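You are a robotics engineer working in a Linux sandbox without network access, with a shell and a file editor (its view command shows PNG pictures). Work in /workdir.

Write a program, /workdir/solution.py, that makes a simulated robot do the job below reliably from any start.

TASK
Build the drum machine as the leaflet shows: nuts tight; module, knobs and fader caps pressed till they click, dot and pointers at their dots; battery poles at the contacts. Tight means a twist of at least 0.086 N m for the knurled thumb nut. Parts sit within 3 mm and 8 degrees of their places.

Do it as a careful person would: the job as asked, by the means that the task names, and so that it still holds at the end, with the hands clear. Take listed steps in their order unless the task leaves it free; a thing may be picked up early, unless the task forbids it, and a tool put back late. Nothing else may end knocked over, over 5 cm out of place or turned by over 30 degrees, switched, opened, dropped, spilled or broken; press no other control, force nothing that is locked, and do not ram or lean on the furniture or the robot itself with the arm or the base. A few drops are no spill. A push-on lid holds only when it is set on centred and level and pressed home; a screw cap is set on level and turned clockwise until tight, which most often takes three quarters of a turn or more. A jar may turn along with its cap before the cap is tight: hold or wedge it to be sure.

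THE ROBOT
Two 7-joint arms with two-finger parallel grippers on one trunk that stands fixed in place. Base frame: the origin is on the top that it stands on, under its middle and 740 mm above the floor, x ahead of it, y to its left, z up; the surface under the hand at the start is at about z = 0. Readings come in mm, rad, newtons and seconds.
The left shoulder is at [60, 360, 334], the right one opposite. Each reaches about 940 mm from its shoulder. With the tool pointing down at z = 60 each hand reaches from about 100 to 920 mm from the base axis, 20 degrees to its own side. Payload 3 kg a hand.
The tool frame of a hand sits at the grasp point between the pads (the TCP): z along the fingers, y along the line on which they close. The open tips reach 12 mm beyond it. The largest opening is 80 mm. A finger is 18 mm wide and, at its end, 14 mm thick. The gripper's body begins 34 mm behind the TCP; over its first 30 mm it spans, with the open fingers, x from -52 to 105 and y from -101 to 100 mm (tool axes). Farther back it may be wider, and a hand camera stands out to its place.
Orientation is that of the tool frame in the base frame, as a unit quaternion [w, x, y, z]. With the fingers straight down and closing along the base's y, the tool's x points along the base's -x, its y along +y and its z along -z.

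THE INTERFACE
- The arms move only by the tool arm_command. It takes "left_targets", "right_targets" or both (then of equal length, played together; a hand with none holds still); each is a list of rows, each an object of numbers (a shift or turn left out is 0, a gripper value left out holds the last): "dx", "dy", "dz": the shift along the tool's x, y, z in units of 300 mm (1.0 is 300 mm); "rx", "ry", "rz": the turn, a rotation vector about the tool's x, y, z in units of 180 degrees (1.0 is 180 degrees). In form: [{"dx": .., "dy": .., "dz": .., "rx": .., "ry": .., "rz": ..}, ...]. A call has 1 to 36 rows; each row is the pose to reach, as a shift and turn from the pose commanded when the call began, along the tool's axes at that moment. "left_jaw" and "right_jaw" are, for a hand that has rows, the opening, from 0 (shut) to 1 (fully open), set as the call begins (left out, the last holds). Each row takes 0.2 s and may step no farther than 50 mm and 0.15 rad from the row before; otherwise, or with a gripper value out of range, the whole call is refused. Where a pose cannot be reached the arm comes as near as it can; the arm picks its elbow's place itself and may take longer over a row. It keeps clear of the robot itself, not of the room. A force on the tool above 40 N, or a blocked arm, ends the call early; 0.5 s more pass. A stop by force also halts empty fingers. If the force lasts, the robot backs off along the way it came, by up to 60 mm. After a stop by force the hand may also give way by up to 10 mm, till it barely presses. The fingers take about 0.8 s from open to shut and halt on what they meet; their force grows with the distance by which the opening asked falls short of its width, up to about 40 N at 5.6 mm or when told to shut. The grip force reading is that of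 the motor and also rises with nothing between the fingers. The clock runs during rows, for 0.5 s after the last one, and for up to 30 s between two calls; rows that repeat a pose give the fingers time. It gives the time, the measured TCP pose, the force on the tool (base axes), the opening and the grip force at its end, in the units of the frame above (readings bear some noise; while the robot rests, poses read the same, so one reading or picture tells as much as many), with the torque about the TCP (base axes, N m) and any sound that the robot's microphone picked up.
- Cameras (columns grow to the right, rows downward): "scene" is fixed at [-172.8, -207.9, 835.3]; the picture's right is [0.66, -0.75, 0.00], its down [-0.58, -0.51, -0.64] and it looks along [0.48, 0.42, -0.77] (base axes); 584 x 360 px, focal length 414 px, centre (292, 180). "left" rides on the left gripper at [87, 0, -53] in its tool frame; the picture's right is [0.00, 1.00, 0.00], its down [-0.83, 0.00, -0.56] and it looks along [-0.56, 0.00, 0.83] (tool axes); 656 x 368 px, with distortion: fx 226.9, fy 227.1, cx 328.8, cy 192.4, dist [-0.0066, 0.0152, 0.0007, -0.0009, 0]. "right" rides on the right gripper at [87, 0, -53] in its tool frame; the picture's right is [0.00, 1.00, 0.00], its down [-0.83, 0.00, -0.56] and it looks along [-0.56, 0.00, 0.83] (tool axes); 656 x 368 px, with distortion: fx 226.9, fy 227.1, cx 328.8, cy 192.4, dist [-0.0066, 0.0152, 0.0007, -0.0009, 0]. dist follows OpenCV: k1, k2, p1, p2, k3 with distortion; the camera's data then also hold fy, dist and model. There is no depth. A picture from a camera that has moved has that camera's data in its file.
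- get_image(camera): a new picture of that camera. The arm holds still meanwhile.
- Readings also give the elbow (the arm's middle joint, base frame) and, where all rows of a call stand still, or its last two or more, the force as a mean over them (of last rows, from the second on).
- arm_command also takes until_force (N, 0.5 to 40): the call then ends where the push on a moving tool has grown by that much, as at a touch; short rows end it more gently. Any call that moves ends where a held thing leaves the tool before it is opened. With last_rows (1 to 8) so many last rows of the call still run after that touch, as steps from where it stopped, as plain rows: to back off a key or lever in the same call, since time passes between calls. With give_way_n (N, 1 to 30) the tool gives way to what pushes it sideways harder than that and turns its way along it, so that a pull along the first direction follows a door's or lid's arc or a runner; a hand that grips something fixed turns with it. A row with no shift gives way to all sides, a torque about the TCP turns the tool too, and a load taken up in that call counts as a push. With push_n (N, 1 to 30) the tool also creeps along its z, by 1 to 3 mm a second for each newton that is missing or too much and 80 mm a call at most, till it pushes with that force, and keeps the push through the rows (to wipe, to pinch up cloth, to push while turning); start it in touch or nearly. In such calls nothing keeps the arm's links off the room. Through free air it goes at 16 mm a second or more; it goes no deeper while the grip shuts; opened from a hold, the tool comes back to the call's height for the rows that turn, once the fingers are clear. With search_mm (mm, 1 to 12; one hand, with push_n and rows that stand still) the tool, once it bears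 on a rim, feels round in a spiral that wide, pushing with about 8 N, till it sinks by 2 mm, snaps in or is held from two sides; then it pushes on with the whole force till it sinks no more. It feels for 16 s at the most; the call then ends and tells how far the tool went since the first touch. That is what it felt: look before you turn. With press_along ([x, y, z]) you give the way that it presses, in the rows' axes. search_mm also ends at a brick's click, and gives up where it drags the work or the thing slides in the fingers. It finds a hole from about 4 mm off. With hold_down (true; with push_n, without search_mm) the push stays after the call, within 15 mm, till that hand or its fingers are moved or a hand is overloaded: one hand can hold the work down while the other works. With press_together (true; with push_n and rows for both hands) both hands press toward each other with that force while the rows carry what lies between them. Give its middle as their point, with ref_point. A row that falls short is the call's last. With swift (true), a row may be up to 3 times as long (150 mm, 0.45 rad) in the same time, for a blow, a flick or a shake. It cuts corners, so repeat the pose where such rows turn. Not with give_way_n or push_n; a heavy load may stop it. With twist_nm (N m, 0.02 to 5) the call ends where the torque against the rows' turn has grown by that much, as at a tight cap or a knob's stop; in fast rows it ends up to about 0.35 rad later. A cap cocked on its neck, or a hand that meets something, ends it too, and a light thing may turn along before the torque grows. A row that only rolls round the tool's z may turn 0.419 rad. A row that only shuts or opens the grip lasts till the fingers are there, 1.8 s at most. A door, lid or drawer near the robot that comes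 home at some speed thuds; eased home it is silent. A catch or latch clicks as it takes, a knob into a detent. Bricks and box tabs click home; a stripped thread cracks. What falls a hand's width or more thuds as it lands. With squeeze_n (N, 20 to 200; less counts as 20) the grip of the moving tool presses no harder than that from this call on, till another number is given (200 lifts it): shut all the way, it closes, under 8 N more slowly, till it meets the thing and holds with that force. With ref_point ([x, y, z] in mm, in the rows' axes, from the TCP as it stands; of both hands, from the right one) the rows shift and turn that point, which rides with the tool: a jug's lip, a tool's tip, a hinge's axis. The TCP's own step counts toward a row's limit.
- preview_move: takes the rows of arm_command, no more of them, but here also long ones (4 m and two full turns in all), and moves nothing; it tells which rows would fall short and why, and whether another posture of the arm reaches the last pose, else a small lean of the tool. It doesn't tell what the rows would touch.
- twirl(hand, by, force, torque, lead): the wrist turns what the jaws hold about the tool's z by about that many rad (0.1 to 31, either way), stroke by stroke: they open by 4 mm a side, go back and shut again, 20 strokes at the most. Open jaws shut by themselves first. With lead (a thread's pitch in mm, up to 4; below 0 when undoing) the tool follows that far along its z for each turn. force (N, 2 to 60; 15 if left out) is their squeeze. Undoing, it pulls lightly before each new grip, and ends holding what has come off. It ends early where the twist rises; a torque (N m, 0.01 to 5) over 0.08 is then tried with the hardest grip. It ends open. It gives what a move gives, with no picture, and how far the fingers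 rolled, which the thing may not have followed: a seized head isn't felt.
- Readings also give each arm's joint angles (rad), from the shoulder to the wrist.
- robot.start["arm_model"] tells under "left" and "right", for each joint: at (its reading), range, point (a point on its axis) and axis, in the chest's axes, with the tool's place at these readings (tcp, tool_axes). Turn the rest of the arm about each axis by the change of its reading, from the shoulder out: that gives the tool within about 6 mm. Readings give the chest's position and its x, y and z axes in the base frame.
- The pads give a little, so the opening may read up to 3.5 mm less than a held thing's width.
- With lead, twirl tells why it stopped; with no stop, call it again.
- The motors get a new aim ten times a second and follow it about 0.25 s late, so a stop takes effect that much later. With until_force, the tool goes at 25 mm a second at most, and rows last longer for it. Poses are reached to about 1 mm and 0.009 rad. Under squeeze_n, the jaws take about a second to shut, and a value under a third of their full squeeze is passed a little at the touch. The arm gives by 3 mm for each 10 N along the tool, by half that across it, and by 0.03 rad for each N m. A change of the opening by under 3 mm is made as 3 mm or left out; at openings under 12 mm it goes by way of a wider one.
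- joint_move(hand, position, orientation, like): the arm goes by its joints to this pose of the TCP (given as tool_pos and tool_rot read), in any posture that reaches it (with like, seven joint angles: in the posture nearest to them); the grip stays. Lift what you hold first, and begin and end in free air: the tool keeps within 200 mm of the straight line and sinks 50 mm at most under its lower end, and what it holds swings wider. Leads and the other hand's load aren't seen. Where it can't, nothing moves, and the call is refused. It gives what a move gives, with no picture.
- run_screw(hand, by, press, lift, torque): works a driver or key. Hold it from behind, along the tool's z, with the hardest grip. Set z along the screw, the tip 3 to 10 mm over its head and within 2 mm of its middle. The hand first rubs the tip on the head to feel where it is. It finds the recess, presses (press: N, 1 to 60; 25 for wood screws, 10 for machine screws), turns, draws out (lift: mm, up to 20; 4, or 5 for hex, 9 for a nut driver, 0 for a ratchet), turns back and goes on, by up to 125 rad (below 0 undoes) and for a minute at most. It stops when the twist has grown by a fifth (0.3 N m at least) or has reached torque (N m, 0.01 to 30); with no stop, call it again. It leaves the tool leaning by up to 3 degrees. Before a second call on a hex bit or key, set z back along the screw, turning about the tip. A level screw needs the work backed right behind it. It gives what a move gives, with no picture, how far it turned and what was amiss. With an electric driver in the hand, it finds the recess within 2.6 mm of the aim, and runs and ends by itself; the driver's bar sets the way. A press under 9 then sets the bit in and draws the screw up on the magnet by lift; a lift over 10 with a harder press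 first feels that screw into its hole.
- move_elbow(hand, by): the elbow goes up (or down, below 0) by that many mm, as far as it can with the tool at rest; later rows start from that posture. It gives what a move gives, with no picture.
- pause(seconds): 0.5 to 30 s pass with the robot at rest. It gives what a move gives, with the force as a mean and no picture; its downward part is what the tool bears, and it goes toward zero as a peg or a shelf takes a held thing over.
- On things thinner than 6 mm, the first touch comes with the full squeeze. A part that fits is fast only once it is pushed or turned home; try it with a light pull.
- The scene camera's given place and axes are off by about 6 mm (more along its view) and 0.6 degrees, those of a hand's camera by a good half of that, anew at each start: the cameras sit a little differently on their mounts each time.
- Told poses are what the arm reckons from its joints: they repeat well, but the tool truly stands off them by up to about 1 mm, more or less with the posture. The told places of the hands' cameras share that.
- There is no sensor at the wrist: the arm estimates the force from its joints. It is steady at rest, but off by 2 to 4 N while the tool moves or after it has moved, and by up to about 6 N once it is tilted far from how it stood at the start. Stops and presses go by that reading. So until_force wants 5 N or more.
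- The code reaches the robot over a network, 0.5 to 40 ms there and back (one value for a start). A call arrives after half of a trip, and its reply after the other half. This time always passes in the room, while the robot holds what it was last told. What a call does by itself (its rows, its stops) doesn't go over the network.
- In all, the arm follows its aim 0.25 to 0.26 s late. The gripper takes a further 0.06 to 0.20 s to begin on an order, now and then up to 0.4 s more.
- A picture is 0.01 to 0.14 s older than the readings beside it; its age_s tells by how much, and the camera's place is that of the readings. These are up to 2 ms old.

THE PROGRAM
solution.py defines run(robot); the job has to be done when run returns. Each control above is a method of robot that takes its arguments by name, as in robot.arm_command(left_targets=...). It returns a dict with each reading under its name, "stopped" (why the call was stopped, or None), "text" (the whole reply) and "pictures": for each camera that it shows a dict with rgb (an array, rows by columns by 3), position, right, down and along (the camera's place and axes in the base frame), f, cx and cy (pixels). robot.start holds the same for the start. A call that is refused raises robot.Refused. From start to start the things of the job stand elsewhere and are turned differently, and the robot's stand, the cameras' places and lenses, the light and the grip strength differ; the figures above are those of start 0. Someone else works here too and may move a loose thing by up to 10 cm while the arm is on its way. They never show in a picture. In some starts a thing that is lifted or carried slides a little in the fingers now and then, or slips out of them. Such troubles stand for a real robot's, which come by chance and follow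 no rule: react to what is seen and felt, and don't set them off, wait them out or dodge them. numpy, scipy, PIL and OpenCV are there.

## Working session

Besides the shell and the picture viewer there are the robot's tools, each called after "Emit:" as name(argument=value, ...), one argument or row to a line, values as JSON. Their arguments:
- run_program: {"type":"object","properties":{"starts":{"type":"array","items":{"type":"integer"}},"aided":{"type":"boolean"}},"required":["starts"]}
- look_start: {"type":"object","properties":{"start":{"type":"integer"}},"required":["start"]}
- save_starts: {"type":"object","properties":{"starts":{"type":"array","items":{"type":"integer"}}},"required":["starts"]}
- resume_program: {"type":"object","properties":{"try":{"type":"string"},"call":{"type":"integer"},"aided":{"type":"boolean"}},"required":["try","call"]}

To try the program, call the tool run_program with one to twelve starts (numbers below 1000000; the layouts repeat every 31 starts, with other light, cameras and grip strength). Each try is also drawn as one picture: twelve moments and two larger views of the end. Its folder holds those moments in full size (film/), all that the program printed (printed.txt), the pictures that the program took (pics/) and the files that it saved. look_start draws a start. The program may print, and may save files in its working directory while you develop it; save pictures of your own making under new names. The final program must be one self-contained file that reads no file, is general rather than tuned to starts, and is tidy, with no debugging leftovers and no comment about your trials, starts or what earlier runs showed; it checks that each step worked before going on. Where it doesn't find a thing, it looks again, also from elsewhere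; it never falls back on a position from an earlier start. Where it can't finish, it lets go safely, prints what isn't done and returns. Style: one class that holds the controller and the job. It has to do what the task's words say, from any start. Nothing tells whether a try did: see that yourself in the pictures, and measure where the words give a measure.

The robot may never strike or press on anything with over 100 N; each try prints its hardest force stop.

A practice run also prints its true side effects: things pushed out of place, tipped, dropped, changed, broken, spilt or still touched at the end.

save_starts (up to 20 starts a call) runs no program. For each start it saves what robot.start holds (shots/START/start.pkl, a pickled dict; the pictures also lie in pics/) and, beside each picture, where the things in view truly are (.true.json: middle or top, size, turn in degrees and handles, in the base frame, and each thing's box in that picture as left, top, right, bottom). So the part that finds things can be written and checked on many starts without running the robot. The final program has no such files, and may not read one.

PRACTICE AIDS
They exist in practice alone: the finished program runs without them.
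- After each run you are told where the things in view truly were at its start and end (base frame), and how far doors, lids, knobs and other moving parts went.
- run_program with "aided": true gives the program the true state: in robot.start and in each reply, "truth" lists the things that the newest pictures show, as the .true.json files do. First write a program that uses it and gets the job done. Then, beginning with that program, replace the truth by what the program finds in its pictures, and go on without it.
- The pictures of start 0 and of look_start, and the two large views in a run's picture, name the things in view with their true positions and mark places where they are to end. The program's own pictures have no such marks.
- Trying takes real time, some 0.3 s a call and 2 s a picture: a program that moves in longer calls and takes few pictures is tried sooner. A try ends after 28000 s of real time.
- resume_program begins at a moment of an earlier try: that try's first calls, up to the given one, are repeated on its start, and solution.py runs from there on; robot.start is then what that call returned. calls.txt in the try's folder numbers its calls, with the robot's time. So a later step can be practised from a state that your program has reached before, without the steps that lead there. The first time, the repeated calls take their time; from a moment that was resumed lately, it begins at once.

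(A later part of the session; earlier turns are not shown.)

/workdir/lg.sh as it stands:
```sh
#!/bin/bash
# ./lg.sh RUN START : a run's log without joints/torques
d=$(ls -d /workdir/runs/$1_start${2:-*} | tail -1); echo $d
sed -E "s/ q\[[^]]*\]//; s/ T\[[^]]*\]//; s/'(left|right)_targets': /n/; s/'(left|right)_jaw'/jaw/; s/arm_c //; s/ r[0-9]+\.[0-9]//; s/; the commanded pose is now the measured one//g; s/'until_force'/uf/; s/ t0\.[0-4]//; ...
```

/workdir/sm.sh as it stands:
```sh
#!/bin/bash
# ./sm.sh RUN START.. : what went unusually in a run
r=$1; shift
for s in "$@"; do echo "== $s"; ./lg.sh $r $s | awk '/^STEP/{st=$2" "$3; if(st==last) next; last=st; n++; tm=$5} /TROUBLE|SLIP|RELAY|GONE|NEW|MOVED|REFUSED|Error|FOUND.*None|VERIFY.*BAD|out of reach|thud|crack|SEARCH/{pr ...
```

Emit:
run_program(
  starts=[218,220,222,224,228,230,232,234,236,238,242,244],
  aided=true,
)

```text
start 218: the program ran to its end; ended at 1145 s after 630 calls; force stops 0; side effects: none; picture: runs/048_start218/film.png
truly, at the start (base frame, mm): drum machine case middle [320.0, 85.0, 26.0], turned -90.0 degrees; square battery middle [468.0, 160.0, 9.0], turned 79.0 degrees; red drum pad middle [150.0, -36.0, 9.0], turned 155.0 degrees; blue drum pad middle [229.0, -85.0, 9.0], turned 13.0 degrees; yellow drum pad middle [518.0, -175.0, 9.0], turned 88.0 degrees; blue drum pad middle [479.0, -86.0, 9.0], turned 129.0 degrees; yellow drum pad middle [599.0, -252.0, 9.0], turned 142.0 degrees; red drum pad middle [213.0, -248.0, 9.0], turned 97.0 degrees; face plate middle [278.0, 417.0, 9.0], turned 122.0 degrees; sound module middle [449.0, 499.0, 8.0], turned -176.0 degrees; knurled thumb nut middle [459.0, 62.0, 6.0], turned 128.0 degrees; knurled thumb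 nut middle [113.0, -218.0, 6.0], turned 116.0 degrees; black pointer knob middle [318.0, -93.0, 9.0], turned -45.0 degrees; teal pointer knob middle [324.0, -174.0, 9.0], turned -113.0 degrees; black pointer knob middle [408.0, -101.0, 9.0], turned 92.0 degrees; teal pointer knob middle [382.0, -251.0, 9.0], turned -92.0 degrees
truly, at the end (base frame, mm): drum machine case middle [320.0, 84.0, 26.0], turned -90.0 degrees; red drum pad middle [302.0, 41.0, 37.0], turned -90.0 degrees; blue drum pad middle [302.0, 127.0, 37.0], turned 1.0 degrees; yellow drum pad middle [302.0, 84.0, 37.0], turned 90.0 degrees; blue drum pad middle [256.0, 84.0, 37.0], turned -180.0 degrees; yellow drum pad middle [256.0, 41.0, 37.0], turned 180.0 degrees; red drum pad middle [256.0, 127.0, 37.0], turned 90.0 degrees; face plate middle [320.0, 84.0, 45.0], turned -90.0 degrees; knurled thumb nut middle [245.0, -8.0, 45.0], turned -11.0 degrees; knurled thumb nut middle [395.0, -8.0, 45.0], turned 30.0 degrees; black pointer knob middle [388.0, 66.0, 49.0], turned -90.0 degrees; teal pointer knob middle [388.0, 102.0, 49.0], turned -88.0 degrees; black pointer knob middle [388.0, 138.0, 49.0], turned -88.0 degrees; teal pointer knob middle [388.0, 30.0, 49.0], turned -89.0 degrees; fader cap middle [332.0, -3.0, 47.0], turned 91.0 degrees; fader cap middle [308.0, 171.0, 47.0], turned 90.0 degrees

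start 220: the program ran to its end; ended at 1115 s after 608 calls; force stops 0; side effects: none; picture: runs/048_start220/film.png
truly, at the start (base frame, mm): drum machine case middle [317.0, 93.0, 26.0], turned -90.0 degrees; square battery middle [462.0, 131.0, 9.0], turned 164.0 degrees; red drum pad middle [169.0, -135.0, 9.0], turned -28.0 degrees; blue drum pad middle [155.0, -27.0, 9.0], turned -72.0 degrees; yellow drum pad middle [160.0, -234.0, 9.0], turned -104.0 degrees; blue drum pad middle [236.0, -68.0, 9.0], turned -81.0 degrees; yellow drum pad middle [373.0, -200.0, 9.0], turned -69.0 degrees; red drum pad middle [483.0, -172.0, 9.0], turned -142.0 degrees; face plate middle [352.0, 349.0, 9.0], turned -88.0 degrees; sound module middle [538.0, 371.0, 8.0], turned -19.0 degrees; knurled thumb nut middle [298.0, -210.0, 6.0], turned -11.0 degrees; knurled thumb nut middle [215.0, -201.0, 6.0], turned -104.0 degrees; knurled thumb nut middle [340.0, -107.0, 6.0], turned -28.0 degrees; knurled thumb nut middle [106.0, -128.0, 6.0], turned -45.0 degrees; black pointer knob middle [448.0, 44.0, 9.0], turned -145.0 degrees; teal pointer knob middle [482.0, -112.0, 9.0], turned -87.0 degrees
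truly, at the end (base frame, mm): drum machine case middle [316.0, 94.0, 26.0], turned -91.0 degrees; red drum pad middle [253.0, 138.0, 37.0], turned -1.0 degrees; blue drum pad middle [252.0, 96.0, 37.0], turned 179.0 degrees; yellow drum pad middle [252.0, 53.0, 37.0], turned -91.0 degrees; blue drum pad middle [299.0, 137.0, 37.0], turned -91.0 degrees; yellow drum pad middle [299.0, 95.0, 37.0], turned -1.0 degrees; red drum pad middle [298.0, 52.0, 37.0], turned -91.0 degrees; face plate middle [317.0, 95.0, 45.0], turned -91.0 degrees; knurled thumb nut middle [243.0, 188.0, 45.0], turned 30.0 degrees; knurled thumb nut middle [390.0, 1.0, 45.0], turned -105.0 degrees; knurled thumb nut middle [240.0, 4.0, 45.0], turned 13.0 degrees; knurled thumb nut middle [393.0, 185.0, 45.0], turned 53.0 degrees; black pointer knob middle [384.0, 75.0, 49.0], turned -92.0 degrees; teal pointer knob middle [385.0, 111.0, 49.0], turned -91.0 degrees; black pointer knob middle [385.0, 147.0, 49.0], turned -90.0 degrees; teal pointer knob middle [383.0, 39.0, 49.0], turned -90.0 degrees

start 222: the program ran to its end; ended at 1156 s after 632 calls; force stops 0; side effects: none; picture: runs/048_start222/film.png
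truly, at the start (base frame, mm): drum machine case middle [310.0, 31.0, 26.0], turned -90.0 degrees; square battery middle [477.0, 198.0, 9.0], turned 57.0 degrees; red drum pad middle [259.0, -200.0, 9.0], turned -8.0 degrees; blue drum pad middle [153.0, -231.0, 9.0], turned 45.0 degrees; yellow drum pad middle [148.0, -18.0, 9.0], turned 89.0 degrees; blue drum pad middle [235.0, -140.0, 9.0], turned 112.0 degrees; yellow drum pad middle [344.0, -243.0, 9.0], turned -2.0 degrees; red drum pad middle [527.0, -225.0, 9.0], turned 11.0 degrees; face plate middle [275.0, 324.0, 9.0], turned -35.0 degrees; sound module middle [539.0, 363.0, 8.0], turned -86.0 degrees; knurled thumb nut middle [315.0, -161.0, 6.0], turned 88.0 degrees; knurled thumb nut middle [536.0, -362.0, 6.0], turned 61.0 degrees; knurled thumb nut middle [281.0, -261.0, 6.0], turned 92.0 degrees; knurled thumb nut middle [375.0, -163.0, 6.0], turned 127.0 degrees; black pointer knob middle [481.0, 4.0, 9.0], turned 19.0 degrees; teal pointer knob middle [451.0, -274.0, 9.0], turned 102.0 degrees
truly, at the end (base frame, mm): drum machine case middle [312.0, 31.0, 26.0], turned -91.0 degrees; red drum pad middle [293.0, -11.0, 37.0], turned -1.0 degrees; blue drum pad middle [248.0, 32.0, 37.0], turned 89.0 degrees; yellow drum pad middle [294.0, 32.0, 37.0], turned 179.0 degrees; blue drum pad middle [294.0, 74.0, 37.0], turned 89.0 degrees; yellow drum pad middle [247.0, -11.0, 37.0], turned -1.0 degrees; red drum pad middle [248.0, 75.0, 37.0], turned -1.0 degrees; face plate middle [313.0, 31.0, 45.0], turned -91.0 degrees; knurled thumb nut middle [236.0, -60.0, 45.0], turned 158.0 degrees; knurled thumb nut middle [238.0, 124.0, 45.0], turned 100.0 degrees; knurled thumb nut middle [386.0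, -62.0, 45.0], turned 125.0 degrees; knurled thumb nut middle [388.0, 122.0, 45.0], turned 161.0 degrees; black pointer knob middle [380.0, 12.0, 49.0], turned -91.0 degrees; teal pointer knob middle [380.0, 48.0, 49.0], turned -90.0 degrees; black pointer knob middle [381.0, 84.0, 49.0], turned -89.0 degrees; teal pointer knob middle [379.0, -24.0, 49.0], turned -89.0 degrees

start 224: the program ran to its end; ended at 1250 s after 685 calls; force stops 0; side effects: none; picture: runs/048_start224/film.png
truly, at the start (base frame, mm): drum machine case middle [319.0, 167.0, 26.0], turned -91.0 degrees; square battery middle [487.0, 256.0, 9.0], turned -14.0 degrees; red drum pad middle [245.0, -169.0, 9.0], turned -48.0 degrees; blue drum pad middle [72.0, 83.0, 9.0], turned 137.0 degrees; yellow drum pad middle [481.0, -63.0, 9.0], turned -8.0 degrees; blue drum pad middle [168.0, 14.0, 9.0], turned -67.0 degrees; yellow drum pad middle [15.0, -124.0, 9.0], turned -90.0 degrees; red drum pad middle [485.0, 179.0, 9.0], turned -119.0 degrees; face plate middle [342.0, 416.0, 9.0], turned -89.0 degrees; sound module middle [481.0, 316.0, 8.0], turned 46.0 degrees; knurled thumb nut middle [198.0, 268.0, 6.0], turned 176.0 degrees; knurled thumb nut middle [497.0, 32.0, 6.0], turned 3.0 degrees; knurled thumb nut middle [254.0, -4.0, 6.0], turned -52.0 degrees; knurled thumb nut middle [323.0, -7.0, 6.0], turned -94.0 degrees; black pointer knob middle [359.0, -49.0, 9.0], turned 52.0 degrees; teal pointer knob middle [300.0, -132.0, 9.0], turned -95.0 degrees
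truly, at the end (base frame, mm): drum machine case middle [318.0, 162.0, 26.0], turned -92.0 degrees; red drum pad middle [255.0, 207.0, 37.0], turned -2.0 degrees; blue drum pad middle [301.0, 206.0, 37.0], turned 88.0 degrees; yellow drum pad middle [300.0, 163.0, 37.0], turned -2.0 degrees; blue drum pad middle [254.0, 164.0, 37.0], turned -1.0 degrees; yellow drum pad middle [252.0, 121.0, 37.0], turned -92.0 degrees; red drum pad middle [299.0, 120.0, 37.0], turned -2.0 degrees; face plate middle [318.0, 162.0, 45.0], turned -92.0 degrees; knurled thumb nut middle [246.0, 256.0, 45.0], turned 154.0 degrees; knurled thumb nut middle [390.0, 68.0, 45.0], turned -23.0 degrees; knurled thumb nut middle [395.0, 252.0, 45.0], turned 38.0 degrees; knurled thumb nut middle [240.0, 72.0, 45.0], turned -25.0 degrees; black pointer knob middle [387.0, 214.0, 49.0], turned -90.0 degrees; teal pointer knob middle [384.0, 106.0, 49.0], turned -93.0 degrees; black pointer knob middle [385.0, 142.0, 49.0], turned -89.0 degrees; teal pointer knob middle [386.0, 178.0, 49.0], turned -88.0 degrees

start 228: the program ran to its end; ended at 1260 s after 715 calls; force stops 0; side effects: none; picture: runs/048_start228/film.png
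truly, at the start (base frame, mm): drum machine case middle [312.0, 97.0, 26.0], turned -91.0 degrees; square battery middle [456.0, 81.0, 9.0], turned 28.0 degrees; blue drum pad middle [489.0, -142.0, 9.0], turned 99.0 degrees; yellow drum pad middle [292.0, -180.0, 9.0], turned -108.0 degrees; blue drum pad middle [232.0, -100.0, 9.0], turned 154.0 degrees; red drum pad middle [628.0, -180.0, 9.0], turned -76.0 degrees; face plate middle [391.0, 353.0, 9.0], turned 3.0 degrees; sound module middle [466.0, 143.0, 8.0], turned 172.0 degrees; knurled thumb nut middle [430.0, -61.0, 6.0], turned -84.0 degrees; knurled thumb nut middle [234.0, -223.0, 6.0], turned -129.0 degrees; knurled thumb nut middle [538.0, -325.0, 6.0], turned 169.0 degrees; black pointer knob middle [341.0, -83.0, 9.0], turned 22.0 degrees; teal pointer knob middle [363.0, -202.0, 9.0], turned -13.0 degrees; black pointer knob middle [391.0, -108.0, 9.0], turned -76.0 degrees; teal pointer knob middle [313.0, -257.0, 9.0], turned 110.0 degrees; fader cap middle [454.0, 4.0, 7.0], turned -57.0 degrees
truly, at the end (base frame, mm): drum machine case middle [314.0, 95.0, 26.0], turned -92.0 degrees; red drum pad middle [252.0, 140.0, 37.0], turned 88.0 degrees; blue drum pad middle [298.0, 139.0, 37.0], turned 178.0 degrees; yellow drum pad middle [296.0, 96.0, 37.0], turned -92.0 degrees; blue drum pad middle [250.0, 97.0, 37.0], turned 178.0 degrees; yellow drum pad middle [249.0, 54.0, 37.0], turned 88.0 degrees; red drum pad middle [295.0, 53.0, 37.0], turned -2.0 degrees; face plate middle [315.0, 95.0, 45.0], turned -92.0 degrees; knurled thumb nut middle [386.0, 0.0, 45.0], turned 150.0 degrees; knurled thumb nut middle [243.0, 189.0, 45.0], turned -138.0 degrees; black pointer knob middle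 [382.0, 74.0, 49.0], turned -88.0 degrees; teal pointer knob middle [383.0, 110.0, 49.0], turned -92.0 degrees; black pointer knob middle [384.0, 146.0, 49.0], turned -92.0 degrees; teal pointer knob middle [380.0, 38.0, 49.0], turned -92.0 degrees; fader cap middle [306.0, 182.0, 47.0], turned -92.0 degrees; fader cap middle [323.0, 7.0, 47.0], turned -91.0 degrees

start 230: the program ran to its end; ended at 9250 s after 2911 calls; force stops 0; side effects: none; picture: runs/048_start230/film.png
truly, at the start (base frame, mm): drum machine case middle [302.0, 85.0, 26.0], turned -93.0 degrees; square battery middle [454.0, 369.0, 9.0], turned -50.0 degrees; red drum pad middle [127.0, 8.0, 9.0], turned -91.0 degrees; blue drum pad middle [291.0, -98.0, 9.0], turned 172.0 degrees; yellow drum pad middle [172.0, -177.0, 9.0], turned -73.0 degrees; blue drum pad middle [582.0, -155.0, 9.0], turned 83.0 degrees; yellow drum pad middle [481.0, -13.0, 9.0], turned -101.0 degrees; red drum pad middle [472.0, 161.0, 9.0], turned -167.0 degrees; face plate middle [273.0, 419.0, 9.0], turned -138.0 degrees; sound module middle [445.0, 245.0, 8.0], turned -1.0 degrees; knurled thumb nut middle [495.0, 108.0, 6.0], turned -173.0 degrees; knurled thumb nut middle [270.0, -147.0, 6.0], turned 170.0 degrees; black pointer knob middle [401.0, -137.0, 9.0], turned -98.0 degrees; teal pointer knob middle [520.0, -123.0, 9.0], turned 19.0 degrees; fader cap middle [477.0, -133.0, 7.0], turned 55.0 degrees; drum machine leaflet middle [625.0, 130.0, 133.0], turned -89.0 degrees
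truly, at the end (base frame, mm): drum machine case middle [304.0, 85.0, 26.0], turned -92.0 degrees; red drum pad middle [242.0, 130.0, 37.0], turned -92.0 degrees; blue drum pad middle [287.0, 128.0, 37.0], turned 88.0 degrees; yellow drum pad middle [286.0, 85.0, 37.0], turned -92.0 degrees; blue drum pad middle [240.0, 87.0, 37.0], turned 88.0 degrees; yellow drum pad middle [239.0, 44.0, 37.0], turned -2.0 degrees; red drum pad middle [285.0, 42.0, 37.0], turned 88.0 degrees; face plate middle [304.0, 85.0, 45.0], turned -92.0 degrees; knurled thumb nut middle [495.0, 108.0, 6.0], turned -173.0 degrees; knurled thumb nut middle [226.0, -4.0, 45.0], turned -162.0 degrees; knurled thumb nut middle [382.0, 174.0, 45.0], turned 158.0 degrees; knurled thumb nut middle [270.0, -147.0, 6.0], turned 170.0 degrees; teal pointer knob middle [341.0, -113.0, 9.0], turned 23.0 degrees; black pointer knob middle [401.0, -137.0, 9.0], turned -98.0 degrees; teal pointer knob middle [520.0, -123.0, 9.0], turned 19.0 degrees; fader cap middle [477.0, -133.0, 7.0], turned 55.0 degrees
Stopped: the nut does not get tight.
Not done: yellow nut, yellow nut, yellow nut, black knob, teal knob, black knob, teal knob, orange cap, orange cap

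start 232: the program ran to its end; ended at 1104 s after 606 calls; force stops 0; side effects: none; picture: runs/048_start232/film.png
truly, at the start (base frame, mm): drum machine case middle [307.0, 95.0, 26.0], turned -90.0 degrees; square battery middle [451.0, 267.0, 9.0], turned -38.0 degrees; blue drum pad middle [483.0, -173.0, 9.0], turned -80.0 degrees; yellow drum pad middle [445.0, 132.0, 9.0], turned -104.0 degrees; face plate middle [289.0, 390.0, 9.0], turned 84.0 degrees; sound module middle [442.0, 362.0, 8.0], turned 86.0 degrees; knurled thumb nut middle [383.0, -263.0, 6.0], turned 138.0 degrees; knurled thumb nut middle [605.0, -278.0, 6.0], turned -87.0 degrees; knurled thumb nut middle [449.0, -235.0, 6.0], turned 31.0 degrees; black pointer knob middle [493.0, -76.0, 9.0], turned 149.0 degrees; black pointer knob middle [355.0, -150.0, 9.0], turned -92.0 degrees; teal pointer knob middle [552.0, -272.0, 9.0], turned 131.0 degrees; fader cap middle [483.0, 69.0, 7.0], turned 129.0 degrees; fader cap middle [528.0, -228.0, 7.0], turned 38.0 degrees; brown block middle [460.0, -343.0, 55.0], turned -90.0 degrees; drum machine leaflet middle [629.0, 76.0, 133.0], turned -89.0 degrees
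truly, at the end (base frame, mm): drum machine case middle [306.0, 97.0, 26.0], turned -90.0 degrees; red drum pad middle [288.0, 55.0, 37.0], turned 90.0 degrees; blue drum pad middle [288.0, 141.0, 37.0], turned -1.0 degrees; yellow drum pad middle [242.0, 55.0, 37.0], turned -90.0 degrees; blue drum pad middle [242.0, 97.0, 37.0], turned 180.0 degrees; yellow drum pad middle [288.0, 97.0, 37.0], turned 0.0 degrees; red drum pad middle [242.0, 140.0, 37.0], turned -90.0 degrees; face plate middle [306.0, 97.0, 45.0], turned -90.0 degrees; knurled thumb nut middle [381.0, 189.0, 45.0], turned -76.0 degrees; knurled thumb nut middle [380.0, 5.0, 45.0], turned -132.0 degrees; knurled thumb nut middle [231.0, 190.0, 45.0], turned 129.0 degrees; knurled thumb nut middle [230.0, 6.0, 45.0], turned 73.0 degrees; black pointer knob middle [373.0, 79.0, 49.0], turned -89.0 degrees; teal pointer knob middle [374.0, 115.0, 49.0], turned -88.0 degrees; black pointer knob middle [374.0, 151.0, 49.0], turned -89.0 degrees; teal pointer knob middle [373.0, 43.0, 49.0], turned -91.0 degrees
truly, parts that move: flat card box right back ear turns from 90 (shut) to 0 (open) degrees: 0 at the start, 0 to 0 on the way, 0 at the end

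start 234: the program ran to its end; ended at 1607 s after 867 calls; force stops 0; side effects: none; picture: runs/048_start234/film.png
truly, at the start (base frame, mm): drum machine case middle [320.0, -115.0, 26.0], turned -90.0 degrees; square battery middle [451.0, -6.0, 9.0], turned 89.0 degrees; red drum pad middle [465.0, -166.0, 9.0], turned -101.0 degrees; blue drum pad middle [352.0, -389.0, 9.0], turned -117.0 degrees; yellow drum pad middle [483.0, -433.0, 9.0], turned 103.0 degrees; blue drum pad middle [361.0, -291.0, 9.0], turned -175.0 degrees; yellow drum pad middle [179.0, -125.0, 9.0], turned -151.0 degrees; red drum pad middle [401.0, -471.0, 9.0], turned 57.0 degrees; face plate middle [172.0, 176.0, 9.0], turned 106.0 degrees; sound module middle [335.0, 162.0, 8.0], turned 15.0 degrees; knurled thumb nut middle [493.0, -72.0, 6.0], turned -55.0 degrees; knurled thumb nut middle [286.0, -452.0, 6.0], turned -44.0 degrees; knurled thumb nut middle [343.0, -336.0, 6.0], turned 170.0 degrees; knurled thumb nut middle [488.0, -292.0, 6.0], turned -41.0 degrees; black pointer knob middle [417.0, -279.0, 9.0], turned -102.0 degrees; teal pointer knob middle [345.0, -444.0, 9.0], turned -74.0 degrees
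truly, at the end (base frame, mm): drum machine case middle [320.0, -114.0, 26.0], turned -90.0 degrees; red drum pad middle [302.0, -157.0, 37.0], turned -180.0 degrees; blue drum pad middle [256.0, -115.0, 37.0], turned -90.0 degrees; yellow drum pad middle [256.0, -158.0, 37.0], turned 90.0 degrees; blue drum pad middle [302.0, -72.0, 37.0], turned -180.0 degrees; yellow drum pad middle [302.0, -114.0, 37.0], turned -89.0 degrees; red drum pad middle [256.0, -72.0, 37.0], turned 90.0 degrees; face plate middle [320.0, -114.0, 45.0], turned -90.0 degrees; knurled thumb nut middle [394.0, -22.0, 45.0], turned -48.0 degrees; knurled thumb nut middle [244.0, -23.0, 45.0], turned 33.0 degrees; knurled thumb nut middle [245.0, -207.0, 45.0], turned 158.0 degrees; knurled thumb nut middle [395.0, -206.0, 45.0], turned -33.0 degrees; black pointer knob middle [387.0, -60.0, 49.0], turned -88.0 degrees; teal pointer knob middle [388.0, -168.0, 49.0], turned -92.0 degrees; black pointer knob middle [388.0, -132.0, 49.0], turned -90.0 degrees; teal pointer knob middle [388.0, -96.0, 49.0], turned -89.0 degrees

start 236: the program ran to its end; ended at 2716 s after 1688 calls; force stops 0; side effects: none; picture: runs/048_start236/film.png
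truly, at the start (base frame, mm): drum machine case middle [320.0, 85.0, 26.0], turned -90.0 degrees; square battery middle [458.0, 414.0, 9.0], turned -85.0 degrees; red drum pad middle [172.0, 123.0, 9.0], turned -15.0 degrees; yellow drum pad middle [146.0, 17.0, 9.0], turned 95.0 degrees; blue drum pad middle [440.0, -249.0, 9.0], turned -127.0 degrees; yellow drum pad middle [231.0, -88.0, 9.0], turned 152.0 degrees; red drum pad middle [222.0, -250.0, 9.0], turned 122.0 degrees; face plate middle [260.0, 418.0, 9.0], turned 177.0 degrees; sound module middle [494.0, 219.0, 8.0], turned -117.0 degrees; knurled thumb nut middle [448.0, 168.0, 6.0], turned -166.0 degrees; knurled thumb nut middle [469.0, -79.0, 6.0], turned 145.0 degrees; black pointer knob middle [359.0, -123.0, 9.0], turned 16.0 degrees; teal pointer knob middle [306.0, -117.0, 9.0], turned -125.0 degrees; black pointer knob middle [410.0, -126.0, 9.0], turned -138.0 degrees; teal pointer knob middle [281.0, -290.0, 9.0], turned 154.0 degrees; fader cap middle [499.0, 64.0, 7.0], turned 38.0 degrees
truly, at the end (base frame, mm): drum machine case middle [320.0, 85.0, 26.0], turned -90.0 degrees; square battery middle [349.0, 117.0, 27.0], turned -90.0 degrees; red drum pad middle [302.0, 42.0, 37.0], turned -90.0 degrees; blue drum pad middle [98.0, -236.0, 9.0], turned -118.0 degrees; yellow drum pad middle [146.0, 17.0, 9.0], turned 95.0 degrees; blue drum pad middle [302.0, 128.0, 37.0], turned -89.0 degrees; yellow drum pad middle [302.0, 85.0, 37.0], turned -179.0 degrees; red drum pad middle [256.0, 128.0, 37.0], turned 180.0 degrees; face plate middle [260.0, 418.0, 9.0], turned 177.0 degrees; sound module middle [349.0, 39.0, 25.0], turned -90.0 degrees; knurled thumb nut middle [448.0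, 168.0, 6.0], turned -166.0 degrees; knurled thumb nut middle [115.0, -98.0, 6.0], turned 147.0 degrees; knurled thumb nut middle [469.0, -79.0, 6.0], turned 145.0 degrees; black pointer knob middle [359.0, -123.0, 9.0], turned 16.0 degrees; teal pointer knob middle [337.0, -206.0, 9.0], turned -89.0 degrees; black pointer knob middle [410.0, -126.0, 9.0], turned -138.0 degrees
Stopped: no blue pad is to be seen.
Not done: blue pad, yellow pad, cream plate, yellow nut, yellow nut, yellow nut, yellow nut, black knob, teal knob, black knob, teal knob, orange cap, orange cap

start 238: the program ran to its end; ended at 1025 s after 549 calls; force stops 0; side effects: none; picture: runs/048_start238/film.png
truly, at the start (base frame, mm): drum machine case middle [353.0, -9.0, 26.0], turned -174.0 degrees; square battery middle [474.0, 180.0, 9.0], turned 73.0 degrees; red drum pad middle [179.0, -11.0, 9.0], turned 97.0 degrees; blue drum pad middle [231.0, -232.0, 9.0], turned -175.0 degrees; yellow drum pad middle [366.0, -250.0, 9.0], turned -81.0 degrees; blue drum pad middle [238.0, -343.0, 9.0], turned 158.0 degrees; yellow drum pad middle [532.0, -209.0, 9.0], turned 138.0 degrees; red drum pad middle [208.0, 144.0, 9.0], turned -128.0 degrees; face plate middle [302.0, 301.0, 9.0], turned -174.0 degrees; sound module middle [495.0, 297.0, 8.0], turned 47.0 degrees; knurled thumb nut middle [335.0, -199.0, 6.0], turned 66.0 degrees; knurled thumb nut middle [183.0, -252.0, 6.0], turned -45.0 degrees; knurled thumb nut middle [606.0, -284.0, 6.0], turned 169.0 degrees; black pointer knob middle [346.0, -139.0, 9.0], turned 88.0 degrees; teal pointer knob middle [434.0, -282.0, 9.0], turned 152.0 degrees; black pointer knob middle [417.0, -189.0, 9.0],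 turned -103.0 degrees
truly, at the end (base frame, mm): drum machine case middle [353.0, -9.0, 26.0], turned -174.0 degrees; square battery middle [474.0, 180.0, 9.0], turned 73.0 degrees; red drum pad middle [179.0, -11.0, 9.0], turned 97.0 degrees; blue drum pad middle [231.0, -232.0, 9.0], turned -175.0 degrees; yellow drum pad middle [366.0, -250.0, 9.0], turned -81.0 degrees; blue drum pad middle [238.0, -343.0, 9.0], turned 158.0 degrees; yellow drum pad middle [532.0, -209.0, 9.0], turned 138.0 degrees; red drum pad middle [208.0, 144.0, 9.0], turned -128.0 degrees; face plate middle [302.0, 301.0, 9.0], turned -174.0 degrees; sound module middle [495.0, 297.0, 8.0], turned 47.0 degrees; knurled thumb nut middle [335.0, -199.0, 6.0], turned 66.0 degrees; knurled thumb nut middle [183.0, -252.0, 6.0], turned -45.0 degrees; knurled thumb nut middle [606.0, -284.0, 6.0], turned 169.0 degrees; black pointer knob middle [346.0, -139.0, 9.0], turned 88.0 degrees; teal pointer knob middle [434.0, -282.0, 9.0], turned 152.0 degrees; black pointer knob middle [417.0, -189.0, 9.0], turned -103.0 degrees
Stopped: neither hand can bring the module to its seat.
Not done: purple module, orange battery, blue pad, yellow pad, red pad, red pad, blue pad, yellow pad, cream plate, yellow nut, yellow nut, yellow nut, yellow nut, black knob, teal knob, black knob, teal knob, orange cap, orange cap

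start 242: the program ran to its end; ended at 1083 s after 593 calls; force stops 1, the hardest at 40 N; side effects: none; picture: runs/048_start242/film.png
truly, at the start (base frame, mm): drum machine case middle [361.0, 83.0, 26.0], turned -179.0 degrees; square battery middle [143.0, 23.0, 9.0], turned 108.0 degrees; red drum pad middle [187.0, -134.0, 9.0], turned -93.0 degrees; blue drum pad middle [73.0, -216.0, 9.0], turned -51.0 degrees; yellow drum pad middle [336.0, -60.0, 9.0], turned 159.0 degrees; blue drum pad middle [187.0, -216.0, 9.0], turned 59.0 degrees; yellow drum pad middle [369.0, -159.0, 9.0], turned 170.0 degrees; red drum pad middle [177.0, -76.0, 9.0], turned 102.0 degrees; face plate middle [270.0, 337.0, 9.0], turned -119.0 degrees; sound module middle [446.0, 457.0, 8.0], turned -47.0 degrees; knurled thumb nut middle [567.0, -221.0, 6.0], turned 42.0 degrees; knurled thumb nut middle [514.0, -169.0, 6.0], turned -83.0 degrees; teal pointer knob middle [518.0, -286.0, 9.0], turned -75.0 degrees; fader cap middle [494.0, -45.0, 7.0], turned -51.0 degrees; drum machine leaflet middle [629.0, 85.0, 133.0], turned -90.0 degrees; brown block middle [460.0, -343.0, 55.0], turned -90.0 degrees
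truly, at the end (base frame, mm): drum machine case middle [359.0, 85.0, 26.0], turned -179.0 degrees; red drum pad middle [400.0, 150.0, 37.0], turned -89.0 degrees; blue drum pad middle [358.0, 149.0, 37.0], turned 1.0 degrees; yellow drum pad middle [315.0, 148.0, 37.0], turned -90.0 degrees; blue drum pad middle [401.0, 104.0, 37.0], turned 91.0 degrees; yellow drum pad middle [358.0, 103.0, 37.0], turned -179.0 degrees; red drum pad middle [316.0, 102.0, 37.0], turned -179.0 degrees; face plate middle [359.0, 85.0, 45.0], turned -179.0 degrees; knurled thumb nut middle [269.0, 8.0, 45.0], turned 79.0 degrees; knurled thumb nut middle [266.0, 158.0, 45.0], turned 149.0 degrees; knurled thumb nut middle [453.0, 12.0, 45.0], turned -76.0 degrees; black pointer knob middle [343.0, 17.0, 49.0], turned 180.0 degrees; teal pointer knob middle [378.0, 17.0, 49.0], turned -179.0 degrees; black pointer knob middle [414.0, 18.0, 49.0], turned -178.0 degrees; fader cap middle [272.0, 71.0, 47.0], turned 1.0 degrees; fader cap middle [446.0, 99.0, 47.0], turned -178.0 degrees
truly, parts that move: flat card box right side turns from 90 (shut) to 0 (open) degrees: 0 at the start, 0 to 0 on the way, 0 at the end; flat card box right front ear turns from 90 (shut) to 0 (open) degrees: 0 at the start, 0 to 0 on the way, 0 at the end; flat card box right back ear turns from 90 (shut) to 0 (open) degrees: 0 at the start, 0 to 0 on the way, 0 at the end; flat card box right lid wing turns from 90 (shut) to 0 (open) degrees: 0 at the start, 0 to 0 on the way, 0 at the end

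start 244: the program ran to its end; ended at 1198 s after 625 calls; force stops 0; side effects: none; picture: runs/048_start244/film.png
truly, at the start (base frame, mm): drum machine case middle [320.0, 85.0, 26.0], turned -90.0 degrees; square battery middle [419.0, 335.0, 9.0], turned -167.0 degrees; red drum pad middle [129.0, 106.0, 9.0], turned -43.0 degrees; blue drum pad middle [488.0, -233.0, 9.0], turned 16.0 degrees; yellow drum pad middle [216.0, -95.0, 9.0], turned 137.0 degrees; blue drum pad middle [88.0, -182.0, 9.0], turned -93.0 degrees; yellow drum pad middle [70.0, -73.0, 9.0], turned -118.0 degrees; red drum pad middle [224.0, -162.0, 9.0], turned 63.0 degrees; face plate middle [255.0, 403.0, 9.0], turned -74.0 degrees; sound module middle [458.0, 220.0, 8.0], turned 125.0 degrees; knurled thumb nut middle [283.0, -180.0, 6.0], turned -130.0 degrees; knurled thumb nut middle [331.0, -275.0, 6.0], turned -63.0 degrees; knurled thumb nut middle [451.0, 88.0, 6.0], turned 45.0 degrees; knurled thumb nut middle [492.0, 131.0, 6.0], turned 4.0 degrees; black pointer knob middle [466.0, 10.0, 9.0], turned -63.0 degrees; teal pointer knob middle [359.0, -67.0, 9.0], turned -103.0 degrees
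truly, at the end (base frame, mm): drum machine case middle [319.0, 86.0, 26.0], turned -90.0 degrees; red drum pad middle [254.0, 129.0, 37.0], turned -90.0 degrees; blue drum pad middle [301.0, 129.0, 37.0], turned 0.0 degrees; yellow drum pad middle [301.0, 86.0, 37.0], turned -180.0 degrees; blue drum pad middle [255.0, 85.0, 37.0], turned -90.0 degrees; yellow drum pad middle [255.0, 42.0, 37.0], turned -90.0 degrees; red drum pad middle [301.0, 43.0, 37.0], turned 90.0 degrees; face plate middle [319.0, 85.0, 45.0], turned -90.0 degrees; knurled thumb nut middle [244.0, -7.0, 45.0], turned -153.0 degrees; knurled thumb nut middle [244.0, 177.0, 45.0], turned -55.0 degrees; knurled thumb nut middle [394.0, 178.0, 45.0], turned 84.0 degrees; knurled thumb nut middle [394.0, -6.0, 45.0], turned 5.0 degrees; black pointer knob middle [387.0, 68.0, 49.0], turned -89.0 degrees; teal pointer knob middle [387.0, 32.0, 49.0], turned -87.0 degrees; black pointer knob middle [387.0, 140.0, 49.0], turned -91.0 degrees; teal pointer knob middle [387.0, 104.0, 49.0], turned -88.0 degrees
```

```bash
cd /workdir
W=140 ./sm.sh 048 218 220 222 224 228 232 234 242 244 | grep -v 'MOVED\|RELAY\|REFUSED joint' | sed -E 's/@.*//' | uniq -c
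```

```text
      1 == 218
      1 [1 battery] TROUBLE attempt the fingers did not shut on the battery 
      1 [1 battery] GONE battery orange [467.53 159.47]
      1 [1 battery] NEW battery orange [495.61 253.96] 0.86
      1 [12 nut] NEW knob black [193.88 -174.9 ] 0.63
      1 [12 nut] GONE knob black [193.88 -174.9 ]
      1 last step 18 cap t1089 real time 1547 cpu 71 calls 626
      1 == 220
      1 last step 18 cap t1087 real time 1523 cpu 63 calls 608
      1 == 222
      1 [1 battery] TROUBLE attempt the fingers did not shut on the battery 
      1 [1 battery] GONE battery orange [475.83 197.04]
      1 [1 battery] NEW battery orange [414.16 202.87] 0.82
      1 last step 18 cap t1126 real time 1579 cpu 79 calls 632
      1 == 224
      1 [2 pad] TROUBLE attempt the fingers did not shut on the pad 
      1 [2 pad] GONE pad blue [167.85 14.15]
      1 [2 pad] NEW pad blue [76.17 6.13] 0.88
      1 [7 pad]  #278 l {uf: 12, n4, jaw: 42.0} -> [14.9 -125.3 27.5] y90.1 F[-0.5, -1.6, 0.7] w41.9 g0.0 t485 left hand out of reach, approached as
      1 [7 pad] TROUBLE attempt the left hand did not arrive: it fell short 
      1 [7 pad]  #281 l {n3} -> [-0.4 -126.3 107. ] y90.1 F[-0.3, -1.1, 0.5] w46.8 g0.0 t488 left hand out of reach, approached as far as the arm ca
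      1 [7 pad]  #282 l {n3} -> [-0.3 -126.3 106.9] y90.1 F[-0.3, -1.1, 0.5] w46.8 g0.1 t491 left hand out of reach, approached as far as the arm ca
      1 [7 pad] TROUBLE attempt the left hand did not arrive: it fell short 
      1 [7 pad]  #283 l {n3} -> [-0.3 -126.3 106.9] y90.1 F[-0.3, -1.1, 0.4] w46.8 g0.1 t492 left hand out of reach, approached as far as the arm ca
      1 [7 pad]  #284 l {n3} -> [-0.3 -126.3 106.9] y90.1 F[-0.2, -1.0, 0.5] w46.8 g0.1 t495 left hand out of reach, approached as far as the arm ca
      1 [7 pad] TROUBLE attempt the left hand did not arrive: it fell short 
      1 [7 pad]  #285 l {n3} -> [-0.3 -126.3 106.9] y90.1 F[-0.3, -1.0, 0.5] w46.8 g0.1 t496 left hand out of reach, approached as far as the arm ca
      1 [7 pad]  #286 l {n3} -> [-0.3 -126.3 106.9] y90.1 F[-0.3, -1.0, 0.5] w46.8 g0.1 t499 left hand out of reach, approached as far as the arm ca
      1 [7 pad] TROUBLE attempt the left hand did not arrive: it fell short 
      1 [7 pad]  #287 l {n3} -> [-0.3 -126.3 106.9] y90.1 F[-0.2, -1.0, 0.4] w46.8 g0.0 t500 left hand out of reach, approached as far as the arm ca
      1 [7 pad]  #288 l {n3} -> [-0.3 -126.3 106.9] y90.1 F[-0.3, -1.0, 0.6] w46.8 g0.1 t503 left hand out of reach, approached as far as the arm ca
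      1 [7 pad] TROUBLE attempt the left hand did not arrive: it fell short 
      1 [7 pad]  #289 l {n3} -> [-0.3 -126.3 106.9] y90.1 F[-0.3, -1.0, 0.5] w46.8 g0.0 t503 left hand out of reach, approached as far as the arm ca
      1 [7 pad]  #290 l {n3} -> [-0.3 -126.3 106.9] y90.1 F[-0.3, -1.0, 0.5] w46.8 g0.0 t507 left hand out of reach, approached as far as the arm ca
      1 [7 pad] TROUBLE attempt the left hand did not arrive: it fell short 
      1 [7 pad]  #291 l {n3} -> [-0.3 -126.3 106.9] y90.1 F[-0.2, -1.0, 0.5] w46.8 g0.1 t507 left hand out of reach, approached as far as the arm ca
      1 [7 pad]  #292 l {n3} -> [-0.3 -126.3 106.9] y90.1 F[-0.3, -1.0, 0.6] w46.8 g0.0 t510 left hand out of reach, approached as far as the arm ca
      1 [7 pad] TROUBLE attempt the left hand did not arrive: it fell short 
      1 [7 pad]  #293 l {n3} -> [-0.3 -126.3 106.9] y90.1 F[-0.2, -0.9, 0.5] w46.8 g0.1 t511 left hand out of reach, approached as far as the arm ca
      1 [7 pad]  #294 l {n3} -> [-0.3 -126.3 106.9] y90.1 F[-0.2, -0.9, 0.6] w46.8 g0.1 t515 left hand out of reach, approached as far as the arm ca
      1 [7 pad] TROUBLE attempt the left hand did not arrive: it fell short 
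      1 [7 pad]  #295 l {n3} -> [-0.3 -126.3 106.9] y90.1 F[-0.2, -0.9, 0.5] w46.8 g0.1 t516 left hand out of reach, approached as far as the arm ca
      1 [7 pad]  #296 l {n3} -> [-0.3 -126.3 106.9] y90.1 F[-0.3, -1.0, 0.5] w46.8 g0.1 t520 left hand out of reach, approached as far as the arm ca
      1 [7 pad] TROUBLE attempt the left hand did not arrive: it fell short 
      1 [7 pad]  #297 l {n3} -> [-0.3 -126.3 106.9] y90.1 F[-0.2, -0.9, 0.5] w46.8 g0.1 t521 left hand out of reach, approached as far as the arm ca
      1 last step 18 cap t1194 real time 1657 cpu 95 calls 676
      1 == 228
      1 [1 battery] TROUBLE attempt the battery slipped out of the fingers 
      1 [1 battery] SLIP battery from [454.93 80.29] at [438.1 90.1 97.2]
      1 [1 battery] SEARCH ('battery', 'orange') [('right', np.float64(438.1), np.float64(90.1), 300.0)]
      1 [1 battery] NEW battery orange [447.92 90.01] 0.73
      1 [5 pad]  #201 l {uf: 12, n3} -> [248.8 139.9 70. ] y89.0 F[0.7, -1.3, 0.7] w27.7 g30.0 t344 left hand out of reach, approached as far as the
      1 [5 pad] TROUBLE attempt the left hand did not arrive: it fell short 
      1 [5 pad]  #211 l {uf: 12, n3} -> [250. 140. 71.1] y178.7 F[2.1, -1.0, 0.0] w27.7 g30.3 t355 left hand out of reach, approached as far as the 
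      1 [5 pad] TROUBLE attempt the left hand did not arrive: it fell short 
      1 [5 pad] TROUBLE attempt the pad has to be taken anew 
      1 last step 18 cap t1219 real time 1703 cpu 71 calls 692
      1 == 232
      1 [8 plate] TROUBLE attempt the fingers did not shut on the plate 
      1 [8 plate] SEARCH ('plate', 'cream') ()
      1 [8 plate] FOUND plate None
      1 last step 18 cap t1076 real time 1514 cpu 64 calls 601
      1 == 234
      1 [12 nut]  #600 l {uf: 12, n4, jaw: 29.1} -> [282.1 -445.8 28.7] y-60.2 t20.0 F[0.3, 0.4, -0.5] w30.7 g0.1 t1170 left hand out of reach, appr
      1 [12 nut] TROUBLE attempt the left hand did not arrive: it fell short 
      1 [16 knob] TROUBLE attempt the knob does not sit right 
      1 last step 18 cap t1544 real time 2181 cpu 162 calls 861
      1 == 242
      1 [2 pad] NEW knob black [182.63 -157.8 ] 0.65
      1 [4 pad] GONE knob black [182.63 -157.8 ]
      1 last step 18 cap t1033 real time 1539 cpu 60 calls 593
      1 == 244
      1 [0 module] TROUBLE attempt the module slipped out of the fingers 
      1 [0 module] SLIP module from [539.19 420.16] at [492.5 304.4 147.7]
      1 [0 module] SEARCH ('module', 'purple') [('left', np.float64(492.5), np.float64(304.4), 300.0)]
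      1 [0 module] NEW module purple [497.34 318.93] 0.87
      1 last step 18 cap t1169 real time 1630 cpu 63 calls 624
```

```bash
cd /workdir && ./lg.sh 048 230 | awk '/^STEP 10/{f=1} f' | grep -v ' fit ' | head -75 | cut -c1-230
```

```text
STEP 10 nut yellow t455 real 576 call 281
 HOVER right [362.95 -86.47 0. ] y-0.0 grip [0. 0. 15.] y-120.0 t0.0 w 29 cost 0.9
 #282 joint r {} -> [363. -86.2 89.9] y-120.2 F[-0.9, -1.1, -0.1] w36.8 g0.1 t460 
 #283 r {n1} -> [363. -86.1 89.8] y-120.3 F[-0.7, -1.2, 0.1] w36.8 g0.0 t460 
 #284 pic 60 right hover nut
 #285 r {uf: 12, n4, jaw: 29.4} -> [360.8 -86.7 14.7] y-119.7 F[-0.4, -0.6, -1.3] w29.8 g0.1 t464 
 #286 r {'squeeze_n': 200, n1, jaw: 0.0} -> [360.8 -86.7 14.5] y-119.7 F[-0.4, -0.7, -1.3] w17.3 g24.8 t465 
 #287 pic 61 right grasp nut
 HELD [-0.57 -0.68 14.31] y-119.7
 #288 r {n2} -> [361.1 -86.5 89.5] y-119.8 F[-1.1, -0.3, -1.4] w17.3 g25.5 t466 
 #289 joint l {} -> [326.8 794.8 665.1] y54.6 t6.0 F[-0.8, 0.2, 0.0] w36.2 g0.0 t468 
 #290 joint r {} -> [222.1 -3. 89.4] y-122.8 F[0.2, -0.7, -2.0] w17.3 g24.9 t470 
 #291 r {n1} -> [222.4 -3.1 89.1] y-123.2 F[-0.3, -0.4, -1.4] w17.3 g25.4 t470 
 #292 pic 62 right seat nut
 HOLD nut [0.09 -0.06 0.65 0. -0. 0. ] True
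 #293 r {uf: 12, n3} -> [222.5 -2.7 64.9] y-123.2 F[-1.3, -0.4, -0.5] w17.3 g24.2 t472 
 #294 r {n3} -> [222.6 -3. 64.8] y-123.2 F[-0.3, -0.4, -0.6] w17.3 g25.0 t473 
 #295 r {n3} -> [222.6 -3.1 64.7] y-123.2 F[0.8, -0.7, -0.2] w17.3 g25.1 t474 
 #296 r {n3} -> [222.3 -2.9 64.6] y-123.2 F[0.4, -0.9, -1.5] w17.3 g24.7 t476 
 ALIGNED [0.03 -0.21 0.21 -0.11 -0.11 0.11]
 #297 r {uf: 9, n5} -> [222. -3. 56.9] y-123.2 F[-0.5, -1.3, -1.4] w17.3 g25.8 t477 
 INSERTED nut foot-rest -0.4 off [-0.33 0.11 4.09 0.11 0.11 -0.11]
 #298 r {n1, jaw: 26.4} -> [222. -3. 56.9] y-123.2 F[-0.5, -1.5, -1.2] w26.2 g0.0 t478 
 #299 r {n1} -> [222.4 -2.4 55.8] y-123.1 F[-0.6, -1.2, -1.3] w26.2 g0.0 t479 
 #300 r {'squeeze_n': 20, n13, jaw: 0.0} -> [222.8 -2.6 56.1] y-13.3 F[0.1, -0.4, -1.2] w17.3 g19.7 t482 
 #301 r {n12, jaw: 26.4} -> [222.2 -1.9 56. ] y-117.5 F[0.2, -1.7, -0.4] w26.2 g0.1 t485 
 #302 r {'squeeze_n': 20, n13, jaw: 0.0} -> [222.5 -2.5 55.5] y-13.2 F[-0.4, -0.9, -0.3] w17.3 g19.7 t488 
 #303 r {n12, jaw: 26.4} -> [222.3 -2.6 56. ] y-117.9 F[-0.3, -0.8, -1.0] w26.2 g0.1 t492 
 #304 r {'squeeze_n': 20, n13, jaw: 0.0} -> [223.1 -2.7 55.8] y-13.4 F[-0.7, -3.2, 0.8] w17.3 g17.3 t495 
 #305 r {n12, jaw: 26.4} -> [222.3 -2.2 55.7] y-117.7 F[-0.5, -0.6, -1.8] w26.2 g0.1 t498 
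 #306 r {'squeeze_n': 20, n13, jaw: 0.0} -> [222.6 -2.7 56. ] y-13.2 F[0.2, -1.6, -1.2] w17.4 g17.2 t502 
 #307 r {n12, jaw: 26.4} -> [222.4 -2.3 56.1] y-118.2 F[-1.0, -0.5, -1.3] w26.4 g0.0 t506 
 #308 r {'squeeze_n': 20, n13, jaw: 0.0} -> [222.7 -2.6 55.6] y-13.4 F[-0.3, -3.5, 0.1] w17.4 g17.0 t509 
 #309 r {n12, jaw: 26.4} -> [222.4 -2.3 55.9] y-117.6 F[0.5, -0.8, -0.9] w26.4 g0.0 t512 
 #310 r {'squeeze_n': 20, n13, jaw: 0.0} -> [222.5 -2.8 56. ] y-13.2 F[0.5, -3.3, -0.9] w17.3 g16.9 t516 
 #311 r {n12, jaw: 26.4} -> [222.1 -2. 55.9] y-117.6 F[0.0, -1.2, -1.1] w26.2 g0.0 t519 
 #312 r {'squeeze_n': 20, n13, jaw: 0.0} -> [223.1 -3. 55.9] y-13.4 F[0.6, -3.6, -1.1] w17.3 g16.7 t522 
 #313 r {n12, jaw: 26.4} -> [222.2 -2.6 56.4] y-117.9 F[-0.1, -0.9, -0.8] w26.2 g0.1 t526 
 #314 r {'squeeze_n': 20, n13, jaw: 0.0} -> [223.1 -2.9 55.7] y-13.3 F[-0.9, -2.9, 0.5] w17.0 g16.7 t529 
 #315 r {n12, jaw: 26.4} -> [222.5 -2.4 56.3] y-117.6 F[-0.2, -0.3, -0.9] w26.9 g0.0 t533 
 #316 r {'squeeze_n': 20, n13, jaw: 0.0} -> [222.7 -2.7 55.9] y-13.3 F[-0.3, -1.2, -2.1] w16.8 g17.6 t536 
 #317 r {n6, jaw: 26.4} -> [222.2 -2.2 55.9] y97.5 F[-0.8, -0.6, -0.3] w26.9 g0.0 t538 
 #318 r {'squeeze_n': 20, n7, jaw: 0.0} -> [223. -2.8 55.6] y-13.3 F[0.6, -3.2, 0.3] w16.8 g17.8 t540 
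 #319 r {n8, jaw: 26.4} -> [222.7 -2. 56.1] y137.3 F[-0.2, -0.7, -0.7] w26.9 g0.1 t543 
 #320 twirl r {'by': np.float64(2.6179938779914944), 'torque': 0.13, 'lead': 0.8} -> [222.2 -3.2 55.5] y-13.0 F[-1.0, -0.5, -1.0] w27.8 g0.0 t551 fingers rolled: 2.618 | strokes: 2
 #321 r {n20, jaw: 26.4} -> [222. -2.1 56.2] y137.1 F[-0.7, -0.2, -1.4] w27.8 g0.0 t556 
 #322 twirl r {'by': np.float64(2.6179938779914944), 'torque': 0.13, 'lead': 0.8} -> [222.3 -2.8 56.2] y-13.2 F[-0.7, 0.3, -0.9] w27.8 g0.1 t564 fingers rolled: 2.618 | strokes: 2
 #323 r {n21, jaw: 26.4} -> [222.7 -2.6 56.1] y137.0 F[-0.8, -0.1, -1.9] w27.8 g0.1 t569 
 #324 twirl r {'by': np.float64(2.6179938779914944), 'torque': 0.13, 'lead': 0.8} -> [222.6 -2.5 55.9] y-13.3 F[-0.5, 0.2, -1.1] w27.8 g0.1 t577 fingers rolled: 2.618 | strokes: 2
 #325 r {n21, jaw: 26.4} -> [222.1 -2.3 56.1] y137.4 F[-0.5, -0.5, -1.4] w27.8 g0.1 t581 
 #326 twirl r {'by': np.float64(2.6179938779914944), 'torque': 0.13, 'lead': 0.8} -> [222.4 -3.2 55.8] y-12.7 F[-1.5, -0.4, -1.4] w27.8 g0.1 t589 fingers rolled: 2.618 | strokes: 2
 #327 r {n20, jaw: 26.4} -> [222.2 -2.4 56.1] y137.1 F[-0.5, -0.6, -0.8] w27.8 g0.0 t594 
 #328 twirl r {'by': np.float64(2.6179938779914944), 'torque': 0.13, 'lead': 0.8} -> [221.9 -2.9 55.9] y-13.1 F[-0.8, -0.8, -1.6] w27.8 g0.1 t602 fingers rolled: 2.618 | strokes: 2
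 #329 r {n21, jaw: 26.4} -> [222.4 -3.1 55.9] y137.1 F[-0.3, -0.3, -1.1] w27.8 g0.1 t607 
 #330 twirl r {'by': np.float64(2.6179938779914944), 'torque': 0.13, 'lead': 0.8} -> [222.3 -3.3 55.7] y-13.0 F[0.1, -1.1, -0.9] w27.8 g0.1 t615 fingers rolled: 2.618 | strokes: 2
 #331 r {n20, jaw: 26.4} -> [222.7 -2.4 56.4] y136.9 F[-0.3, -0.6, -0.1] w27.8 g0.1 t619 
 #332 twirl r {'by': np.float64(2.6179938779914944), 'torque': 0.13, 'lead': 0.8} -> [222. -3.1 56.3] y-13.4 F[-0.6, -0.6, -1.3] w27.8 g0.1 t627 fingers rolled: 2.618 | strokes: 2
 #333 r {n21, jaw: 26.4} -> [222.2 -2.2 56.4] y137.3 F[-0.6, -0.8, -1.2] w27.8 g0.1 t632 
 #334 twirl r {'by': np.float64(2.6179938779914944), 'torque': 0.13, 'lead': 0.8} -> [221.6 -3.3 56. ] y-12.7 F[-0.9, -0.5, -0.9] w27.8 g0.0 t640 fingers rolled: 2.618 | strokes: 2
 #335 r {n20, jaw: 26.4} -> [222.1 -2.1 56. ] y136.8 F[-0.8, -0.6, -0.9] w27.8 g0.0 t644 
 #336 twirl r {'by': np.float64(2.6179938779914944), 'torque': 0.13, 'lead': 0.8} -> [223. -3.2 55.6] y-13.0 F[-0.3, -0.1, -0.6] w27.8 g0.1 t652 fingers rolled: 2.618 | strokes: 2
 #337 r {n20, jaw: 26.4} -> [223. -1.9 56.8] y136.9 F[0.0, -0.4, -0.5] w27.8 g0.1 t657 
 #338 twirl r {'by': np.float64(2.6179938779914944), 'torque': 0.13, 'lead': 0.8} -> [222.1 -3.3 56.6] y-13.1 F[-0.6, -2.2, -1.1] w27.8 g0.1 t665 fingers rolled: 2.618 | strokes: 2
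 #339 r {n21, jaw: 26.4} -> [222.5 -1.7 55.9] y136.8 t0.5 F[-1.2, -0.8, -0.8] w27.8 g0.1 t669 
TROUBLE attempt the nut does not get tight @ ['_screw']
 #340 r {n1, jaw: 32.8} -> [222.5 -1.7 55.8] y136.7 t0.6 F[-1.4, -0.6, -0.9] w32.8 g0.0 t670 
 #341 r {n4} -> [222.5 -1.7 97. ] y136.7 t0.6 F[-0.7, -1.6, -1.8] w32.8 g0.1 t672 
STEP 10 nut yellow t672 real 866 call 341
REGRIP
 #342 joint r {} -> [403.1 -307.1 357.7] y46.7 F[0.4, -0.7, -0.5] w32.8 g0.1 t675 
 #343 joint r {} -> [326. -795.3 664.8] y-54.6 t6.1 F[0.0, -0.9, -1.1] w32.8 g0.1 t678 
 #344 joint l {} -> [570.3 390.2 450.3] y35.2 F[-2.4, -1.9, -0.1] w36.2 g0.1 t681 
 #345 joint l {} -> [222.7 -3.1 90.7] y-3.3 F[-0.1, 0.8, -0.5] w36.2 g0.0 t683 
 #346 l {n1} -> [222.8 -2.8 90.2] y-3.3 F[-0.2, 0.2, -0.6] w36.2 g0.1 t684 
 #347 pic 63 left regrip nut
```

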